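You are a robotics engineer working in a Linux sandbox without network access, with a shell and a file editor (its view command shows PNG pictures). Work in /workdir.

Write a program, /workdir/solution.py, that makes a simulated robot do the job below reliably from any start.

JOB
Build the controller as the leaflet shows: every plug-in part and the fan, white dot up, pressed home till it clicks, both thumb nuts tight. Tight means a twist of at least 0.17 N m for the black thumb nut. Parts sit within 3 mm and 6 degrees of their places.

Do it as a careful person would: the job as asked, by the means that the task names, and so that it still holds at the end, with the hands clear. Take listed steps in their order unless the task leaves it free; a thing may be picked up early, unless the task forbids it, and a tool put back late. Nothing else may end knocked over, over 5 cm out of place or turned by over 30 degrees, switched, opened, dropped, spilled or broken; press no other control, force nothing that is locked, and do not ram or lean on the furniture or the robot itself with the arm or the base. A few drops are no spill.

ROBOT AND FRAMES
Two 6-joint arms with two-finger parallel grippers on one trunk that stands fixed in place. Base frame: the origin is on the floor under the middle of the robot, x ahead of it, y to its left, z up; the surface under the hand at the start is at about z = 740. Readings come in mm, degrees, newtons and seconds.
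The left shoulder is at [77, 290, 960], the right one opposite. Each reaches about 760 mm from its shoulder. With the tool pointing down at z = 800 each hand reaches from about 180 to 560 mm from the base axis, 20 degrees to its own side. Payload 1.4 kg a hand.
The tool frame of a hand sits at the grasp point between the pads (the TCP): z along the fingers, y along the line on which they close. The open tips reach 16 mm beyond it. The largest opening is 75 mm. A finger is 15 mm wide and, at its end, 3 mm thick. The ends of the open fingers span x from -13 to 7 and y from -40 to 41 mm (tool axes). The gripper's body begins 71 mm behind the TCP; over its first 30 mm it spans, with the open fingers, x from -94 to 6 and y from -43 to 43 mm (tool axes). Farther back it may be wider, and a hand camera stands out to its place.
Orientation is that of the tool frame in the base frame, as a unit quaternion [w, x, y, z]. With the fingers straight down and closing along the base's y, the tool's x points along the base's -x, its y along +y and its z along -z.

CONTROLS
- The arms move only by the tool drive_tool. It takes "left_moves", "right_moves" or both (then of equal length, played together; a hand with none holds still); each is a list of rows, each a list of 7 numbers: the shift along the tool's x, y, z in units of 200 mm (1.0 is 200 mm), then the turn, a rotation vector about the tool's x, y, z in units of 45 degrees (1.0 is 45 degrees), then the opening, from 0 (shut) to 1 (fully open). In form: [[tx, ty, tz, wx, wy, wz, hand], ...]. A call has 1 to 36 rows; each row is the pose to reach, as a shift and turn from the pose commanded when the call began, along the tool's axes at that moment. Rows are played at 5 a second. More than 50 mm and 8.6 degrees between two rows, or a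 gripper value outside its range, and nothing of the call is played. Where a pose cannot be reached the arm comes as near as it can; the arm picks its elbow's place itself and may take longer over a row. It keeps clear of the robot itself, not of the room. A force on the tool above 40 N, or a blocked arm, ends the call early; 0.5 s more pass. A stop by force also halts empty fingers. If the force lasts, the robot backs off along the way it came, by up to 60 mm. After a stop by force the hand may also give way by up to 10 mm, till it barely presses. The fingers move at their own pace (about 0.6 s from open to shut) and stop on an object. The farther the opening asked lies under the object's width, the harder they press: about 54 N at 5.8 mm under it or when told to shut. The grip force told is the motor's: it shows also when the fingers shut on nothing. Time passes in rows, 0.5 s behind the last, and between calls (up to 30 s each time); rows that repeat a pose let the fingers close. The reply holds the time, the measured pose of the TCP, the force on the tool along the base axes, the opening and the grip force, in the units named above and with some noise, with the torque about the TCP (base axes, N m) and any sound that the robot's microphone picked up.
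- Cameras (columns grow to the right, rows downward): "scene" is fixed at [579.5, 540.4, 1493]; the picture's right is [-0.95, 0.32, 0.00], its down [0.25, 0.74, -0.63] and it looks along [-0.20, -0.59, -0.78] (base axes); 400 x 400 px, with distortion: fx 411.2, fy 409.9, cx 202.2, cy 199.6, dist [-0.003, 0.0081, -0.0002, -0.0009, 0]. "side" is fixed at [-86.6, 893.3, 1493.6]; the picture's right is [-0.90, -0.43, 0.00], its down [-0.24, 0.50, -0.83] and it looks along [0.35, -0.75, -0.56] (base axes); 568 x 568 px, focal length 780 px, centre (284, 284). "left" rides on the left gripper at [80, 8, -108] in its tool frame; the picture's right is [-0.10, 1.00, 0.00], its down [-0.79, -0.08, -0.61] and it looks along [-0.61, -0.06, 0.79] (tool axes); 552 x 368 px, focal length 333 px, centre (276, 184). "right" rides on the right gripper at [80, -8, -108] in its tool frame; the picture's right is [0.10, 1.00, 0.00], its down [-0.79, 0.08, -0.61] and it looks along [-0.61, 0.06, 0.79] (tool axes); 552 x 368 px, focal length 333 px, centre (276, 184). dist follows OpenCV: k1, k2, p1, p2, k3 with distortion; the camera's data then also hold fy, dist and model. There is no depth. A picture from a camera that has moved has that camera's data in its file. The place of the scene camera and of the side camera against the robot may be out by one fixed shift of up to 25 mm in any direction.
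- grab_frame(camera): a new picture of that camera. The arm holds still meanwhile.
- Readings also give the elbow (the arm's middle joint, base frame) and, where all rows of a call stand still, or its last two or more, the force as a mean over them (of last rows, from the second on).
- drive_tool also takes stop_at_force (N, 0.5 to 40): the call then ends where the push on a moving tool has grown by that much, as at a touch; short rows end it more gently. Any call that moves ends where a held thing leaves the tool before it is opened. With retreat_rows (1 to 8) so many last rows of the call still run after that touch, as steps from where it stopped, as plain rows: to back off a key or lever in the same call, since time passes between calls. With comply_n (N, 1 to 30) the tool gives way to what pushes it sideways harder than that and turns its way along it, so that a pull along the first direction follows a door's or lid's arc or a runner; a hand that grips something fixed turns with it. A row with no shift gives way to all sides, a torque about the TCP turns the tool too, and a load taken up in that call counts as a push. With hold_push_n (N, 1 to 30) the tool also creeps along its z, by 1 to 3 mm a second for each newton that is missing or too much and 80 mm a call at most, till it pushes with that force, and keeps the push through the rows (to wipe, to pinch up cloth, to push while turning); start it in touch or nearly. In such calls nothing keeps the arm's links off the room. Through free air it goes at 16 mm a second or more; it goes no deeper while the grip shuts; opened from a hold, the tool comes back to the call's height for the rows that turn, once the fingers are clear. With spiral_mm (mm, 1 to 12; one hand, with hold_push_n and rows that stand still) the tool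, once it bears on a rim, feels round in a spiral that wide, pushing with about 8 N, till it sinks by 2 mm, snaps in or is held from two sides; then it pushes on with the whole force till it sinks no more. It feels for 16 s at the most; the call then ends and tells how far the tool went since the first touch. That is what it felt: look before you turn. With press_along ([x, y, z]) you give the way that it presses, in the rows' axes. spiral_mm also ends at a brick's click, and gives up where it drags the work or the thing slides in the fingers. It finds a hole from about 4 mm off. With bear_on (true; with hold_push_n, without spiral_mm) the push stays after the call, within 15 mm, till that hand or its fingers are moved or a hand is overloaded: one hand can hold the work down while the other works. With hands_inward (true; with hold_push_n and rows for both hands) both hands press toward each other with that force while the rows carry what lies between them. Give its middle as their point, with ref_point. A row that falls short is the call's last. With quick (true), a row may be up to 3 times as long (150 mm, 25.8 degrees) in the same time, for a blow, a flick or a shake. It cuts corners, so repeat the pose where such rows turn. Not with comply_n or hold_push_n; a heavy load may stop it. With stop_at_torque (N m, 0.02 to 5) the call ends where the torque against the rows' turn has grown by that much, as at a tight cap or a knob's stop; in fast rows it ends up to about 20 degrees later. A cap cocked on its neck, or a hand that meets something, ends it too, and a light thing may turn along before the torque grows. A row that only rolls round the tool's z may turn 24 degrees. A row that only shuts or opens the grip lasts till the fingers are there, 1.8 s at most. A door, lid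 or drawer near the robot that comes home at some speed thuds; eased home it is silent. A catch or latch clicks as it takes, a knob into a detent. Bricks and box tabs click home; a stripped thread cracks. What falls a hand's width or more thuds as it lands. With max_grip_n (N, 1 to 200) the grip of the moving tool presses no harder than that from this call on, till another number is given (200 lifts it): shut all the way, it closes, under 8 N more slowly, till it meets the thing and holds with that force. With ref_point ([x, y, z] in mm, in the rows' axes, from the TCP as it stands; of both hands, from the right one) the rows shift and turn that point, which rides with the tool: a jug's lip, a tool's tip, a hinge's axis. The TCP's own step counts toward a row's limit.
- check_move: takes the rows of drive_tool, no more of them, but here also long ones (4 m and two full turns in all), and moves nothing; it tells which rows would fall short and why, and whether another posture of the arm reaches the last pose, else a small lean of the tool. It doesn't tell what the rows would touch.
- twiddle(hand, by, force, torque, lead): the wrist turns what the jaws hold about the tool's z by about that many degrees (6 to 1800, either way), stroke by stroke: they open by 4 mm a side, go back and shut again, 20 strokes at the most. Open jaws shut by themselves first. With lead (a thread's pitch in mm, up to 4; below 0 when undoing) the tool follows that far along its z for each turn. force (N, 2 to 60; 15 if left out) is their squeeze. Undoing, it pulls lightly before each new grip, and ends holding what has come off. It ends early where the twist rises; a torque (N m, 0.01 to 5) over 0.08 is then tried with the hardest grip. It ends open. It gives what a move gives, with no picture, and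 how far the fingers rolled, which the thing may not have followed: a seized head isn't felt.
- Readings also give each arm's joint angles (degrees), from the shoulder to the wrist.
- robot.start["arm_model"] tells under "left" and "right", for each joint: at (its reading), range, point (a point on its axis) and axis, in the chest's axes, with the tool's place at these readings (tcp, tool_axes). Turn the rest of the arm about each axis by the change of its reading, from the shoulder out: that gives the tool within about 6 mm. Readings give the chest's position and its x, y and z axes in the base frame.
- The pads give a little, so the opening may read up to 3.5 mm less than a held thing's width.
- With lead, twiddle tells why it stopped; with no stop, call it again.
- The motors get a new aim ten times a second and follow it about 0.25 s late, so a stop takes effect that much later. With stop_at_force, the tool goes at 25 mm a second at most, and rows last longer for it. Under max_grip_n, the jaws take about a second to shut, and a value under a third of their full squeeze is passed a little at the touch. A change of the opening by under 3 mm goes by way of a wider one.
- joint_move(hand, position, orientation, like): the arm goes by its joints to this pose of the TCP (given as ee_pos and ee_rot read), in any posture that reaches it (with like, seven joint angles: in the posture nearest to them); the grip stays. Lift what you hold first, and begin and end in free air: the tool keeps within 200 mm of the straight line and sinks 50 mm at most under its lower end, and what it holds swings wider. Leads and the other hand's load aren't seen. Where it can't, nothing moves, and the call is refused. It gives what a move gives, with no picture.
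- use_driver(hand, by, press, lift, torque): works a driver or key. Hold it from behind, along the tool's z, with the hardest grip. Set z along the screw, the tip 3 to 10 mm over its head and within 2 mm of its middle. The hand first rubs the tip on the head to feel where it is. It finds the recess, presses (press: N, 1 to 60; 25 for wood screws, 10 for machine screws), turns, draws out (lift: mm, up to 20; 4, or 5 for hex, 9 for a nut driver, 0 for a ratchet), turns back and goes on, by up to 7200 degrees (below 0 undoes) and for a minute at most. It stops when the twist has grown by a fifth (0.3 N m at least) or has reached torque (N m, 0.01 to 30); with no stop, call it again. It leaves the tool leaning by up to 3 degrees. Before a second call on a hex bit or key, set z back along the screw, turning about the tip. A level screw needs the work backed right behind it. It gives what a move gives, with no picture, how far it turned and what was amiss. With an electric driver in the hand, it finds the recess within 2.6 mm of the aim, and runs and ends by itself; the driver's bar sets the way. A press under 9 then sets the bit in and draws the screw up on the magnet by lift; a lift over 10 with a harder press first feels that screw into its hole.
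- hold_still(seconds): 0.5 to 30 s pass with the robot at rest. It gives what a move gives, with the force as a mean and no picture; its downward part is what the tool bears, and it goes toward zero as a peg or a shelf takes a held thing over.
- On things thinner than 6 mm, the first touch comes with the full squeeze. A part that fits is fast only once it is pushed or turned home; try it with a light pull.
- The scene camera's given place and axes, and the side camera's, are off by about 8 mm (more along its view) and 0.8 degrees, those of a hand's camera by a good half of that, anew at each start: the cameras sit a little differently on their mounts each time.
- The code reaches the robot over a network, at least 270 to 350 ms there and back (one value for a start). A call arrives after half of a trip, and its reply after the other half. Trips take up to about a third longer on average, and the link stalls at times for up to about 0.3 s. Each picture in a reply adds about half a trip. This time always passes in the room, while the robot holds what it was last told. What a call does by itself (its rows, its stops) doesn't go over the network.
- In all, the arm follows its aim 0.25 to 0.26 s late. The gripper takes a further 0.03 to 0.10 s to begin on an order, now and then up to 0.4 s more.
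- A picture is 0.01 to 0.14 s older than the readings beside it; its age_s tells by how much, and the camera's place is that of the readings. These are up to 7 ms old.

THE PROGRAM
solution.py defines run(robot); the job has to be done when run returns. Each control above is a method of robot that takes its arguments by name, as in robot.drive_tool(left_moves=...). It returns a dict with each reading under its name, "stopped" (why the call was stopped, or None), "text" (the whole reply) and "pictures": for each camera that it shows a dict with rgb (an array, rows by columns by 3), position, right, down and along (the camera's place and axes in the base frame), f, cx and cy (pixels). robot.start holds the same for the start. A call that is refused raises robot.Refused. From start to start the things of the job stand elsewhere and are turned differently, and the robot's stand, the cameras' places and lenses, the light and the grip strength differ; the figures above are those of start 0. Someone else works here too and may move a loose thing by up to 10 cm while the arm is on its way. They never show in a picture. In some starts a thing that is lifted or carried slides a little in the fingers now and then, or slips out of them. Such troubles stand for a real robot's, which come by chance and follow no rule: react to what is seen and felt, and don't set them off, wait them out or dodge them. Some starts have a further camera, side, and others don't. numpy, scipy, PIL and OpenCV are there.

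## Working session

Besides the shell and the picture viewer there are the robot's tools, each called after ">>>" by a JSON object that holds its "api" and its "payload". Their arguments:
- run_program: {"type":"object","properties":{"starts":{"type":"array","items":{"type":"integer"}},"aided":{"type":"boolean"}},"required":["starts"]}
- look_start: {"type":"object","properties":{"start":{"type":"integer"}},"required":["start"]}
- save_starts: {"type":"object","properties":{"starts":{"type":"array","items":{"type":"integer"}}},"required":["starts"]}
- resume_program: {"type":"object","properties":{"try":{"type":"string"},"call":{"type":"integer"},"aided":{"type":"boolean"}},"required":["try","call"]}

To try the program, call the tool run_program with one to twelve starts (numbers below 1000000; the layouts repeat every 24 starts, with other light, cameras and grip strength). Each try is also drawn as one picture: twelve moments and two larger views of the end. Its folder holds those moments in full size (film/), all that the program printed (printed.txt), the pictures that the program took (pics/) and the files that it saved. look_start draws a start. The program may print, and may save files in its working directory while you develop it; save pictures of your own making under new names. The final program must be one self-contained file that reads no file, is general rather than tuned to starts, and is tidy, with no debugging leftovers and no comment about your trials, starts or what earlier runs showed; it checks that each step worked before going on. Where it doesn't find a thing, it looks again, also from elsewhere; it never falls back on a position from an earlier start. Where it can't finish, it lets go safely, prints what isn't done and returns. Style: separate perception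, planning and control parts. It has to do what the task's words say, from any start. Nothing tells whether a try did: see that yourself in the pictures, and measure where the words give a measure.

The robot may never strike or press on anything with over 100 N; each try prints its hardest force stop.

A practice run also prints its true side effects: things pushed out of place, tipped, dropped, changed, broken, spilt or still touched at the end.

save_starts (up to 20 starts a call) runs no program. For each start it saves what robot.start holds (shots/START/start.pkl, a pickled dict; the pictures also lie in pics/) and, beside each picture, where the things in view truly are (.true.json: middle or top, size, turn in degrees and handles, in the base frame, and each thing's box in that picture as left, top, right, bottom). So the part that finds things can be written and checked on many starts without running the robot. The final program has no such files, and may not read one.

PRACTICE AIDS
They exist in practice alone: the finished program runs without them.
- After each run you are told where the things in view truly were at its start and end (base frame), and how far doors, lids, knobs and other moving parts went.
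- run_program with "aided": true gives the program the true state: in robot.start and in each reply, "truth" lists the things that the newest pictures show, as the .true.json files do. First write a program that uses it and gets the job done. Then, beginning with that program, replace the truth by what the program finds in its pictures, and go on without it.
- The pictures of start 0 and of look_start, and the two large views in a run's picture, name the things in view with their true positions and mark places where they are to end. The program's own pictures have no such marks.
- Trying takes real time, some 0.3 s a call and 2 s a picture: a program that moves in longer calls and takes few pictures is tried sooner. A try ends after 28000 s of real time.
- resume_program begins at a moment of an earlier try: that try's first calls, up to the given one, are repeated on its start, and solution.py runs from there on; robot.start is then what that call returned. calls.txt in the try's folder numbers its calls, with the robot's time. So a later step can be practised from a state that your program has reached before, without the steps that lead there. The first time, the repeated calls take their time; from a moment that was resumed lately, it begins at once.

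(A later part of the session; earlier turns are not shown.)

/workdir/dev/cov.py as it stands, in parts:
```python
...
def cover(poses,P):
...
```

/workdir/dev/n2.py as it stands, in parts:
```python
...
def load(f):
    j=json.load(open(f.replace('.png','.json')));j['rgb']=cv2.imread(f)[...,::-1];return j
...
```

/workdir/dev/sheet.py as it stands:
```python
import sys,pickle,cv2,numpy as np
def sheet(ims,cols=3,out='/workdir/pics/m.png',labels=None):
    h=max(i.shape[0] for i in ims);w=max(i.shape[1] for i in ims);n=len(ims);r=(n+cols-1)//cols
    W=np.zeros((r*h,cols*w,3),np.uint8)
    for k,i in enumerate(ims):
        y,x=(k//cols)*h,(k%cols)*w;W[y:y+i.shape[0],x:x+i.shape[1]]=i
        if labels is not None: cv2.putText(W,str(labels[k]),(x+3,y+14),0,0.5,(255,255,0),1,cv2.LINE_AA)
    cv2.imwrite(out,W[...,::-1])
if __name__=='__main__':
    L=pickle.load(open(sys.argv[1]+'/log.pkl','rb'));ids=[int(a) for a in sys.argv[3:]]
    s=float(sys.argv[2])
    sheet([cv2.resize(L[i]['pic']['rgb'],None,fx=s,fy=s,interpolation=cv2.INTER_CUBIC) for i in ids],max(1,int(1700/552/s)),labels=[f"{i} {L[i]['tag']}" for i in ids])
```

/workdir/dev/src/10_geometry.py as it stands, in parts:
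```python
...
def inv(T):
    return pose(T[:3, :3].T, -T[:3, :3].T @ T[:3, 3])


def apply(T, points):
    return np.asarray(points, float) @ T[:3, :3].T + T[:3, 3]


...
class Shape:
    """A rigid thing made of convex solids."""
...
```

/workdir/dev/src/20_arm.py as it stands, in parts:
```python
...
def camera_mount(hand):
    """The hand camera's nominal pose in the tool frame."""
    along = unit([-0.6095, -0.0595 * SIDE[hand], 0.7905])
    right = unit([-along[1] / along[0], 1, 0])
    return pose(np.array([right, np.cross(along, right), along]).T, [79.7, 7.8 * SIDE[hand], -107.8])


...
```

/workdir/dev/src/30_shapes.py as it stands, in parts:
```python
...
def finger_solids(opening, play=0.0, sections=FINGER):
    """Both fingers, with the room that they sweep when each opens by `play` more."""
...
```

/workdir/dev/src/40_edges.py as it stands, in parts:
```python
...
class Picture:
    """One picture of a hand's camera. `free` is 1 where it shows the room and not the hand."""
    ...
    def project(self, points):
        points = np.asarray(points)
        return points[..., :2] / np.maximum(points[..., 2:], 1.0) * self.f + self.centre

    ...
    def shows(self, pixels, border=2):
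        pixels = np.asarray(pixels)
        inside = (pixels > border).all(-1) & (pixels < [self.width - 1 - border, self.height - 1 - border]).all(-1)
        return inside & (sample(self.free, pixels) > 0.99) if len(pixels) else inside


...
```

>>> {"api": "run_program", "payload": {"starts": [26,30,32,33,34,36,42,43,45,46], "aided": true}}

```text
start 26: the program ran to its end; ended at 170 s after 79 calls; force stops 0; side effects: none; picture: runs/019_start26/film.png
truly, at the start (base frame, mm): grey controller base middle [411.0, -123.0, 788.0], turned -90.0 degrees; green main board middle [551.0, -155.0, 768.0], turned -90.0 degrees; white spacer middle [309.0, 50.0, 762.0], turned 95.0 degrees; white spacer middle [318.0, 99.0, 762.0], turned -49.0 degrees; grey fan bridge middle [377.0, -359.0, 761.0], turned -90.0 degrees; processor module middle [624.0, 110.0, 755.0], turned -149.0 degrees; purple driver module middle [355.0, 119.0, 759.0], turned -102.0 degrees; purple driver module middle [432.0, 61.0, 759.0], turned 136.0 degrees; purple driver module middle [610.0, 2.0, 759.0], turned -149.0 degrees; yellow relay middle [458.0, 7.0, 760.0], turned -14.0 degrees; red fuse middle [362.0, 21.0, 759.0], turned -121.0 degrees; orange terminal middle [260.0, -144.0, 751.0], turned -21.0 degrees; orange terminal middle [453.0, -264.0, 760.0], turned -47.0 degrees; black thumb nut middle [451.0, -404.0, 756.0], turned -93.0 degrees; black thumb nut middle [271.0, -404.0, 747.0], turned -28.0 degrees; black fan middle [471.0, -321.0, 759.0], turned -54.0 degrees
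truly, at the end (base frame, mm): grey controller base middle [411.0, -123.0, 788.0], turned -90.0 degrees; green main board middle [551.0, -155.0, 768.0], turned -90.0 degrees; white spacer middle [309.0, 50.0, 762.0], turned 95.0 degrees; white spacer middle [318.0, 99.0, 762.0], turned -49.0 degrees; grey fan bridge middle [377.0, -359.0, 761.0], turned -90.0 degrees; processor module middle [624.0, 110.0, 755.0], turned -149.0 degrees; purple driver module middle [355.0, 119.0, 759.0], turned -102.0 degrees; purple driver module middle [432.0, 61.0, 759.0], turned 136.0 degrees; purple driver module middle [610.0, 2.0, 759.0], turned -149.0 degrees; yellow relay middle [458.0, 7.0, 760.0], turned -14.0 degrees; red fuse middle [362.0, 21.0, 759.0], turned -121.0 degrees; orange terminal middle [260.0, -144.0, 751.0], turned -21.0 degrees; orange terminal middle [453.0, -264.0, 760.0], turned -47.0 degrees; black thumb nut middle [451.0, -404.0, 756.0], turned -93.0 degrees; black thumb nut middle [271.0, -404.0, 747.0], turned -28.0 degrees; black fan middle [471.0, -321.0, 759.0], turned -54.0 degrees

start 30: the program ran to its end; ended at 177 s after 81 calls; force stops 0; side effects: none; picture: runs/019_start30/film.png
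truly, at the start (base frame, mm): grey controller base middle [461.0, -23.0, 788.0], turned -90.0 degrees; green main board middle [601.0, -55.0, 768.0], turned -90.0 degrees; white spacer middle [390.0, 321.0, 762.0], turned -89.0 degrees; white spacer middle [322.0, 136.0, 762.0], turned -114.0 degrees; grey fan bridge middle [427.0, -259.0, 761.0], turned -90.0 degrees; processor module middle [328.0, 238.0, 749.0], turned 118.0 degrees; purple driver module middle [460.0, 313.0, 750.0], turned -100.0 degrees; purple driver module middle [710.0, 239.0, 750.0], turned 77.0 degrees; purple driver module middle [366.0, 25.0, 750.0], turned 42.0 degrees; yellow relay middle [584.0, 100.0, 760.0], turned -64.0 degrees; red fuse middle [525.0, 131.0, 759.0], turned 10.0 degrees; orange terminal middle [351.0, 242.0, 746.0], turned 119.0 degrees; orange terminal middle [581.0, -207.0, 760.0], turned 2.0 degrees; black thumb nut middle [312.0, -274.0, 747.0], turned -87.0 degrees; black thumb nut middle [533.0, -343.0, 756.0], turned -121.0 degrees; black fan middle [346.0, -100.0, 750.0], turned 26.0 degrees
truly, at the end (base frame, mm): grey controller base middle [461.0, -23.0, 788.0], turned -90.0 degrees; green main board middle [601.0, -55.0, 768.0], turned -90.0 degrees; white spacer middle [390.0, 321.0, 762.0], turned -89.0 degrees; white spacer middle [322.0, 136.0, 762.0], turned -114.0 degrees; grey fan bridge middle [427.0, -259.0, 761.0], turned -90.0 degrees; processor module middle [328.0, 238.0, 749.0], turned 118.0 degrees; purple driver module middle [460.0, 313.0, 750.0], turned -100.0 degrees; purple driver module middle [706.0, 173.0, 750.0], turned 74.0 degrees; purple driver module middle [366.0, 25.0, 750.0], turned 42.0 degrees; yellow relay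 middle [584.0, 100.0, 760.0], turned -64.0 degrees; red fuse middle [525.0, 131.0, 759.0], turned 10.0 degrees; orange terminal middle [351.0, 242.0, 746.0], turned 119.0 degrees; orange terminal middle [581.0, -207.0, 760.0], turned 2.0 degrees; black thumb nut middle [312.0, -274.0, 747.0], turned -87.0 degrees; black thumb nut middle [533.0, -343.0, 756.0], turned -121.0 degrees; black fan middle [346.0, -100.0, 750.0], turned 26.0 degrees

start 32: the program ran to its end; ended at 157 s after 79 calls; force stops 0; side effects: none; picture: runs/019_start32/film.png
truly, at the start (base frame, mm): grey controller base middle [461.0, -73.0, 788.0], turned -90.0 degrees; green main board middle [601.0, -105.0, 768.0], turned -90.0 degrees; white spacer middle [368.0, -103.0, 762.0], turned 6.0 degrees; white spacer middle [336.0, -219.0, 762.0], turned 22.0 degrees; grey fan bridge middle [427.0, -309.0, 761.0], turned -90.0 degrees; processor module middle [620.0, 150.0, 758.0], turned -90.0 degrees; purple driver module middle [708.0, 47.0, 750.0], turned -9.0 degrees; purple driver module middle [326.0, -84.0, 750.0], turned 175.0 degrees; purple driver module middle [390.0, 131.0, 759.0], turned 151.0 degrees; yellow relay middle [404.0, 85.0, 760.0], turned -36.0 degrees; red fuse middle [411.0, 235.0, 743.0], turned 178.0 degrees; orange terminal middle [338.0, -158.0, 751.0], turned 35.0 degrees; orange terminal middle [310.0, 95.0, 751.0], turned 29.0 degrees; black thumb nut middle [716.0, -354.0, 747.0], turned -96.0 degrees; black thumb nut middle [532.0, -369.0, 756.0], turned 130.0 degrees; black fan middle [530.0, -310.0, 759.0], turned -90.0 degrees
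truly, at the end (base frame, mm): grey controller base middle [461.0, -73.0, 788.0], turned -90.0 degrees; green main board middle [601.0, -105.0, 768.0], turned -90.0 degrees; white spacer middle [368.0, -103.0, 762.0], turned 6.0 degrees; white spacer middle [336.0, -219.0, 762.0], turned 22.0 degrees; grey fan bridge middle [427.0, -309.0, 761.0], turned -90.0 degrees; processor module middle [620.0, 150.0, 758.0], turned -90.0 degrees; purple driver module middle [708.0, 47.0, 750.0], turned -9.0 degrees; purple driver module middle [326.0, -84.0, 750.0], turned 175.0 degrees; purple driver module middle [390.0, 131.0, 759.0], turned 151.0 degrees; yellow relay middle [404.0, 85.0, 760.0], turned -36.0 degrees; red fuse middle [411.0, 235.0, 743.0], turned 178.0 degrees; orange terminal middle [338.0, -158.0, 751.0], turned 35.0 degrees; orange terminal middle [310.0, 95.0, 751.0], turned 29.0 degrees; black thumb nut middle [716.0, -354.0, 747.0], turned -96.0 degrees; black thumb nut middle [532.0, -369.0, 756.0], turned 130.0 degrees; black fan middle [530.0, -310.0, 759.0], turned -90.0 degrees

start 33: the program ran to its end; ended at 179 s after 81 calls; force stops 0; side effects: none; picture: runs/019_start33/film.png
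truly, at the start (base frame, mm): grey controller base middle [362.0, -20.0, 788.0], turned 101.0 degrees; green main board middle [551.0, -55.0, 768.0], turned -90.0 degrees; white spacer middle [272.0, 125.0, 762.0], turned 51.0 degrees; white spacer middle [427.0, 148.0, 771.0], turned -66.0 degrees; grey fan bridge middle [377.0, -259.0, 761.0], turned -90.0 degrees; processor module middle [567.0, 241.0, 758.0], turned -13.0 degrees; purple driver module middle [470.0, 4.0, 759.0], turned -87.0 degrees; purple driver module middle [471.0, 249.0, 759.0], turned -127.0 degrees; purple driver module middle [483.0, 81.0, 759.0], turned -142.0 degrees; yellow relay middle [698.0, 231.0, 751.0], turned 93.0 degrees; red fuse middle [354.0, 323.0, 750.0], turned 20.0 degrees; orange terminal middle [316.0, 184.0, 751.0], turned -167.0 degrees; orange terminal middle [344.0, 142.0, 760.0], turned 52.0 degrees; black thumb nut middle [479.0, -346.0, 756.0], turned -15.0 degrees; black thumb nut middle [565.0, -295.0, 756.0], turned -90.0 degrees; black fan middle [455.0, -202.0, 759.0], turned 48.0 degrees
truly, at the end (base frame, mm): grey controller base middle [362.0, -20.0, 788.0], turned 101.0 degrees; green main board middle [551.0, -55.0, 768.0], turned -90.0 degrees; white spacer middle [272.0, 125.0, 762.0], turned 51.0 degrees; white spacer middle [427.0, 148.0, 771.0], turned -66.0 degrees; grey fan bridge middle [377.0, -259.0, 761.0], turned -90.0 degrees; processor module middle [567.0, 241.0, 758.0], turned -13.0 degrees; purple driver module middle [470.0, 4.0, 759.0], turned -87.0 degrees; purple driver module middle [471.0, 249.0, 759.0], turned -127.0 degrees; purple driver module middle [483.0, 81.0, 759.0], turned -142.0 degrees; yellow relay middle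 [698.0, 231.0, 751.0], turned 93.0 degrees; red fuse middle [354.0, 323.0, 750.0], turned 20.0 degrees; orange terminal middle [316.0, 184.0, 751.0], turned -167.0 degrees; orange terminal middle [379.0, 185.0, 760.0], turned 54.0 degrees; black thumb nut middle [479.0, -346.0, 756.0], turned -15.0 degrees; black thumb nut middle [565.0, -295.0, 756.0], turned -90.0 degrees; black fan middle [455.0, -202.0, 759.0], turned 48.0 degrees

start 34: the program ran to its end; ended at 165 s after 79 calls; force stops 0; side effects: none; picture: runs/019_start34/film.png
truly, at the start (base frame, mm): grey controller base middle [411.0, -123.0, 788.0], turned -90.0 degrees; green main board middle [551.0, -155.0, 768.0], turned -90.0 degrees; white spacer middle [476.0, 19.0, 771.0], turned 162.0 degrees; white spacer middle [367.0, 263.0, 762.0], turned -39.0 degrees; grey fan bridge middle [377.0, -359.0, 761.0], turned -90.0 degrees; processor module middle [297.0, 127.0, 749.0], turned -119.0 degrees; purple driver module middle [307.0, 11.0, 750.0], turned 76.0 degrees; purple driver module middle [362.0, 108.0, 759.0], turned 169.0 degrees; purple driver module middle [349.0, 22.0, 759.0], turned 36.0 degrees; yellow relay middle [276.0, -83.0, 751.0], turned 106.0 degrees; red fuse middle [347.0, 203.0, 750.0], turned -79.0 degrees; orange terminal middle [657.0, 145.0, 746.0], turned -85.0 degrees; orange terminal middle [418.0, 39.0, 760.0], turned -11.0 degrees; black thumb nut middle [494.0, -408.0, 756.0], turned 176.0 degrees; black thumb nut middle [309.0, -350.0, 747.0], turned -58.0 degrees; black fan middle [470.0, -322.0, 759.0], turned -173.0 degrees
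truly, at the end (base frame, mm): grey controller base middle [411.0, -123.0, 788.0], turned -90.0 degrees; green main board middle [551.0, -155.0, 768.0], turned -90.0 degrees; white spacer middle [476.0, 19.0, 771.0], turned 162.0 degrees; white spacer middle [367.0, 263.0, 762.0], turned -39.0 degrees; grey fan bridge middle [377.0, -359.0, 761.0], turned -90.0 degrees; processor module middle [297.0, 127.0, 749.0], turned -119.0 degrees; purple driver module middle [307.0, 11.0, 750.0], turned 76.0 degrees; purple driver module middle [362.0, 108.0, 759.0], turned 169.0 degrees; purple driver module middle [364.0, 46.0, 759.0], turned 19.0 degrees; yellow relay middle [276.0, -83.0, 751.0], turned 106.0 degrees; red fuse middle [347.0, 203.0, 750.0], turned -79.0 degrees; orange terminal middle [657.0, 145.0, 746.0], turned -85.0 degrees; orange terminal middle [418.0, 39.0, 760.0], turned -11.0 degrees; black thumb nut middle [494.0, -408.0, 756.0], turned 176.0 degrees; black thumb nut middle [309.0, -350.0, 747.0], turned -58.0 degrees; black fan middle [470.0, -322.0, 759.0], turned -173.0 degrees

start 36: the program ran to its end; ended at 178 s after 81 calls; force stops 0; side effects: none; picture: runs/019_start36/film.png
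truly, at the start (base frame, mm): grey controller base middle [411.0, -73.0, 788.0], turned -90.0 degrees; green main board middle [551.0, -105.0, 768.0], turned -90.0 degrees; white spacer middle [413.0, 179.0, 771.0], turned -62.0 degrees; white spacer middle [302.0, 150.0, 762.0], turned -157.0 degrees; grey fan bridge middle [377.0, -309.0, 761.0], turned -90.0 degrees; processor module middle [304.0, 266.0, 749.0], turned -171.0 degrees; purple driver module middle [315.0, -24.0, 750.0], turned -158.0 degrees; purple driver module middle [351.0, 193.0, 759.0], turned 71.0 degrees; purple driver module middle [310.0, 127.0, 748.0], turned 174.0 degrees; yellow relay middle [582.0, 206.0, 760.0], turned 43.0 degrees; red fuse middle [631.0, 197.0, 750.0], turned -107.0 degrees; orange terminal middle [275.0, -140.0, 751.0], turned 29.0 degrees; orange terminal middle [425.0, 145.0, 760.0], turned 12.0 degrees; black thumb nut middle [285.0, -223.0, 747.0], turned -38.0 degrees; black thumb nut middle [440.0, -257.0, 756.0], turned 61.0 degrees; black fan middle [464.0, -314.0, 759.0], turned 123.0 degrees
truly, at the end (base frame, mm): grey controller base middle [411.0, -73.0, 788.0], turned -90.0 degrees; green main board middle [551.0, -105.0, 768.0], turned -90.0 degrees; white spacer middle [413.0, 179.0, 771.0], turned -62.0 degrees; white spacer middle [302.0, 150.0, 762.0], turned -157.0 degrees; grey fan bridge middle [377.0, -309.0, 761.0], turned -90.0 degrees; processor module middle [304.0, 266.0, 749.0], turned -171.0 degrees; purple driver module middle [315.0, -24.0, 750.0], turned -158.0 degrees; purple driver module middle [351.0, 193.0, 759.0], turned 71.0 degrees; purple driver module middle [310.0, 127.0, 748.0], turned 174.0 degrees; yellow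 relay middle [582.0, 206.0, 760.0], turned 43.0 degrees; red fuse middle [631.0, 197.0, 750.0], turned -107.0 degrees; orange terminal middle [275.0, -140.0, 751.0], turned 29.0 degrees; orange terminal middle [425.0, 145.0, 760.0], turned 12.0 degrees; black thumb nut middle [285.0, -223.0, 747.0], turned -38.0 degrees; black thumb nut middle [440.0, -257.0, 756.0], turned 61.0 degrees; black fan middle [531.0, -370.0, 759.0], turned 127.0 degrees

start 42: the program ran to its end; ended at 195 s after 82 calls; force stops 0; side effects: none; picture: runs/019_start42/film.png
truly, at the start (base frame, mm): grey controller base middle [361.0, -73.0, 788.0], turned -90.0 degrees; green main board middle [501.0, -105.0, 768.0], turned -90.0 degrees; white spacer middle [307.0, 201.0, 771.0], turned -179.0 degrees; white spacer middle [297.0, 83.0, 771.0], turned -162.0 degrees; grey fan bridge middle [327.0, -309.0, 761.0], turned -90.0 degrees; processor module middle [628.0, 198.0, 749.0], turned -95.0 degrees; purple driver module middle [355.0, 70.0, 759.0], turned -144.0 degrees; purple driver module middle [317.0, 151.0, 759.0], turned 136.0 degrees; purple driver module middle [598.0, 51.0, 750.0], turned 5.0 degrees; yellow relay middle [556.0, 175.0, 760.0], turned 5.0 degrees; red fuse middle [209.0, -68.0, 750.0], turned 163.0 degrees; orange terminal middle [501.0, 194.0, 755.0], turned 94.0 degrees; orange terminal middle [473.0, 43.0, 760.0], turned -5.0 degrees; black thumb nut middle [397.0, -220.0, 756.0], turned -97.0 degrees; black thumb nut middle [215.0, -211.0, 747.0], turned 34.0 degrees; black fan middle [418.0, -375.0, 759.0], turned 161.0 degrees
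truly, at the end (base frame, mm): grey controller base middle [361.0, -73.0, 788.0], turned -90.0 degrees; green main board middle [501.0, -105.0, 768.0], turned -90.0 degrees; white spacer middle [307.0, 201.0, 771.0], turned -179.0 degrees; white spacer middle [297.0, 83.0, 771.0], turned -162.0 degrees; grey fan bridge middle [327.0, -309.0, 761.0], turned -90.0 degrees; processor module middle [628.0, 198.0, 749.0], turned -95.0 degrees; purple driver module middle [355.0, 70.0, 759.0], turned -144.0 degrees; purple driver module middle [317.0, 151.0, 759.0], turned 136.0 degrees; purple driver module middle [598.0, 51.0, 750.0], turned 5.0 degrees; yellow relay middle [556.0, 175.0, 760.0], turned 5.0 degrees; red fuse middle [209.0, -68.0, 750.0], turned 163.0 degrees; orange terminal middle [501.0, 194.0, 755.0], turned 94.0 degrees; orange terminal middle [473.0, 43.0, 760.0], turned -5.0 degrees; black thumb nut middle [397.0, -220.0, 756.0], turned -97.0 degrees; black thumb nut middle [215.0, -211.0, 747.0], turned 34.0 degrees; black fan middle [418.0, -375.0, 759.0], turned 161.0 degrees

start 43: the program ran to its end; ended at 172 s after 79 calls; force stops 0; side effects: none; picture: runs/019_start43/film.png
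truly, at the start (base frame, mm): grey controller base middle [461.0, -23.0, 788.0], turned -90.0 degrees; green main board middle [601.0, -55.0, 768.0], turned -90.0 degrees; white spacer middle [366.0, 25.0, 762.0], turned 82.0 degrees; white spacer middle [459.0, 207.0, 771.0], turned 39.0 degrees; grey fan bridge middle [427.0, -259.0, 761.0], turned -90.0 degrees; processor module middle [670.0, 245.0, 756.0], turned 1.0 degrees; purple driver module middle [323.0, 109.0, 750.0], turned -177.0 degrees; purple driver module middle [320.0, -10.0, 750.0], turned 146.0 degrees; purple driver module middle [458.0, 154.0, 759.0], turned 7.0 degrees; yellow relay middle [367.0, 100.0, 751.0], turned 162.0 degrees; red fuse middle [386.0, 202.0, 759.0], turned 9.0 degrees; orange terminal middle [580.0, 261.0, 760.0], turned 80.0 degrees; orange terminal middle [363.0, 296.0, 751.0], turned 16.0 degrees; black thumb nut middle [323.0, -116.0, 747.0], turned -168.0 degrees; black thumb nut middle [635.0, -310.0, 756.0], turned 158.0 degrees; black fan middle [501.0, -201.0, 759.0], turned 120.0 degrees
truly, at the end (base frame, mm): grey controller base middle [461.0, -23.0, 788.0], turned -90.0 degrees; green main board middle [601.0, -55.0, 768.0], turned -90.0 degrees; white spacer middle [366.0, 25.0, 762.0], turned 82.0 degrees; white spacer middle [459.0, 207.0, 771.0], turned 39.0 degrees; grey fan bridge middle [427.0, -259.0, 761.0], turned -90.0 degrees; processor module middle [670.0, 245.0, 756.0], turned 1.0 degrees; purple driver module middle [323.0, 109.0, 750.0], turned -177.0 degrees; purple driver module middle [320.0, -10.0, 750.0], turned 146.0 degrees; purple driver module middle [458.0, 154.0, 759.0], turned 7.0 degrees; yellow relay middle [367.0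, 100.0, 751.0], turned 162.0 degrees; red fuse middle [386.0, 202.0, 759.0], turned 9.0 degrees; orange terminal middle [580.0, 261.0, 760.0], turned 80.0 degrees; orange terminal middle [363.0, 296.0, 751.0], turned 16.0 degrees; black thumb nut middle [323.0, -116.0, 747.0], turned -168.0 degrees; black thumb nut middle [635.0, -310.0, 756.0], turned 158.0 degrees; black fan middle [501.0, -201.0, 759.0], turned 120.0 degrees

start 45: the program ran to its end; ended at 164 s after 79 calls; force stops 0; side effects: none; picture: runs/019_start45/film.png
truly, at the start (base frame, mm): grey controller base middle [411.0, -123.0, 788.0], turned -90.0 degrees; green main board middle [551.0, -155.0, 768.0], turned -90.0 degrees; white spacer middle [255.0, -91.0, 762.0], turned -51.0 degrees; white spacer middle [267.0, 46.0, 762.0], turned -18.0 degrees; grey fan bridge middle [377.0, -359.0, 761.0], turned -90.0 degrees; processor module middle [670.0, 120.0, 749.0], turned -31.0 degrees; purple driver module middle [392.0, 206.0, 750.0], turned 67.0 degrees; purple driver module middle [303.0, 65.0, 750.0], turned -78.0 degrees; purple driver module middle [573.0, 150.0, 759.0], turned -40.0 degrees; yellow relay middle [373.0, 88.0, 760.0], turned -40.0 degrees; red fuse middle [280.0, -32.0, 750.0], turned 8.0 degrees; orange terminal middle [346.0, 159.0, 760.0], turned 46.0 degrees; orange terminal middle [458.0, 102.0, 759.0], turned 3.0 degrees; black thumb nut middle [439.0, -315.0, 756.0], turned 11.0 degrees; black thumb nut middle [265.0, -266.0, 747.0], turned -65.0 degrees; black fan middle [457.0, -442.0, 759.0], turned 13.0 degrees
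truly, at the end (base frame, mm): grey controller base middle [411.0, -123.0, 788.0], turned -90.0 degrees; green main board middle [551.0, -155.0, 768.0], turned -90.0 degrees; white spacer middle [255.0, -91.0, 762.0], turned -51.0 degrees; white spacer middle [267.0, 46.0, 762.0], turned -18.0 degrees; grey fan bridge middle [377.0, -359.0, 761.0], turned -90.0 degrees; processor module middle [670.0, 120.0, 749.0], turned -31.0 degrees; purple driver module middle [392.0, 206.0, 750.0], turned 67.0 degrees; purple driver module middle [303.0, 65.0, 750.0], turned -78.0 degrees; purple driver module middle [573.0, 150.0, 759.0], turned -40.0 degrees; yellow relay middle [373.0, 88.0, 760.0], turned -40.0 degrees; red fuse middle [280.0, -32.0, 750.0], turned 8.0 degrees; orange terminal middle [346.0, 159.0, 760.0], turned 46.0 degrees; orange terminal middle [458.0, 102.0, 759.0], turned 3.0 degrees; black thumb nut middle [439.0, -315.0, 756.0], turned 11.0 degrees; black thumb nut middle [265.0, -266.0, 747.0], turned -65.0 degrees; black fan middle [457.0, -442.0, 759.0], turned 13.0 degrees

start 46: the program ran to its end; ended at 169 s after 79 calls; force stops 0; side effects: none; picture: runs/019_start46/film.png
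truly, at the start (base frame, mm): grey controller base middle [411.0, -123.0, 788.0], turned -90.0 degrees; green main board middle [551.0, -155.0, 768.0], turned -90.0 degrees; white spacer middle [628.0, 100.0, 762.0], turned -121.0 degrees; white spacer middle [483.0, 55.0, 771.0], turned 9.0 degrees; grey fan bridge middle [377.0, -359.0, 761.0], turned -90.0 degrees; processor module middle [423.0, 116.0, 758.0], turned -88.0 degrees; purple driver module middle [315.0, 79.0, 750.0], turned 174.0 degrees; purple driver module middle [285.0, -18.0, 750.0], turned 83.0 degrees; purple driver module middle [361.0, 97.0, 759.0], turned -118.0 degrees; yellow relay middle [372.0, 25.0, 760.0], turned 90.0 degrees; red fuse middle [533.0, -7.0, 759.0], turned -9.0 degrees; orange terminal middle [324.0, 24.0, 751.0], turned -128.0 degrees; orange terminal middle [297.0, -129.0, 751.0], turned -116.0 degrees; black thumb nut middle [467.0, -296.0, 756.0], turned -133.0 degrees; black thumb nut middle [452.0, -439.0, 756.0], turned 51.0 degrees; black fan middle [311.0, -303.0, 755.0], turned 110.0 degrees
truly, at the end (base frame, mm): grey controller base middle [411.0, -123.0, 788.0], turned -90.0 degrees; green main board middle [551.0, -155.0, 768.0], turned -90.0 degrees; white spacer middle [628.0, 100.0, 762.0], turned -121.0 degrees; white spacer middle [483.0, 55.0, 771.0], turned 9.0 degrees; grey fan bridge middle [377.0, -359.0, 761.0], turned -90.0 degrees; processor module middle [423.0, 116.0, 758.0], turned -88.0 degrees; purple driver module middle [315.0, 79.0, 750.0], turned 174.0 degrees; purple driver module middle [285.0, -18.0, 750.0], turned 83.0 degrees; purple driver module middle [361.0, 97.0, 759.0], turned -118.0 degrees; yellow relay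 middle [372.0, 25.0, 760.0], turned 90.0 degrees; red fuse middle [533.0, -7.0, 759.0], turned -9.0 degrees; orange terminal middle [324.0, 24.0, 751.0], turned -128.0 degrees; orange terminal middle [297.0, -129.0, 751.0], turned -116.0 degrees; black thumb nut middle [467.0, -296.0, 756.0], turned -133.0 degrees; black thumb nut middle [452.0, -439.0, 756.0], turned 51.0 degrees; black fan middle [311.0, -303.0, 755.0], turned 110.0 degrees
```

```bash
cd /workdir; cat runs/019_start*/log.txt | grep -E 'GO|no view|eye' | cut -c1-150 | awk '/eye/{if($NF<0.75)print;next}{print}' | head; cat >> dev/lib.py <<'EOF'
DATA=[26,30,32,33,34,36,42,43,45,46]
def data(s): return pickle.load(open(f'/workdir/runs/019_start{s}/data.pkl','rb'))
def crop(rec,P,mm=40,size=110):
    p=Picture(rec['data']);c=apply(inv(rec['camera']),P);u=p.project(c);r=mm*p.f/c[2]
    M=np.array([[2*r/size,0,u[0]-r],[0,2*r/size,u[1]-r]]);return cv2.warpAffine(rec['data']['rgb'],M,(size,size),flags=cv2.INTER_CUBIC|cv2.WARP_INVERSE_MAP)
EOF
rm -f pics/m.png; python3 - <<'EOF'
import sys;sys.path.insert(0,'dev')
from lib import *
ims=[]
for s in DATA:
    D=data(s);row=[]
    for kind,n in(('spacer',2),('nut',1),('fan',1),('processor',1)):
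        tags=[];[tags.append(r['tag']) for r in D['recs'] if r['tag'][0]==kind and r['tag'] not in tags]
        for t in tags[:n]:
            def q(r):
                p=Picture(r['data']);p.cover(Shape(finger_solids(0)),inv(camera_mount(r['hand'])),12);p.free[310:]=0;c=apply(inv(r['camera']),t[1]);return c[2] if p.shows(p.project([c]),15)[0] else 1e4
            row+=[crop(min([r for r in D['recs'] if r['tag']=='survey'],key=q),t[1])]+[crop(r,t[1]) for r in D['recs'] if r['tag']==t][:2]
    ims+=row
sheet(ims,15)
EOF
```

```text
GO 6.222098428615594 t78 pos[276.6  30.5 802.6] F[ 1.   0.9 -0.5] T[0.01 0.02 0.02] w0.0 g44.7 None | right joints allow a turn about the tool's z of:
GO 50.7234869475237 t81 pos[275.2  39.4 802.8] F[-0.1 -0.9 -0.3] T[0.02 0.02 0.  ] w0.0 g44.9 None | right hand out of reach, approached as far as the
GO 29.868708986404943 t76 pos[282.3  30.3 816.8] F[-1.2 -1.4  0.1] T[ 0.   -0.01 -0.02] w0.0 g40.2 None | right hand out of reach, approached as far a
```

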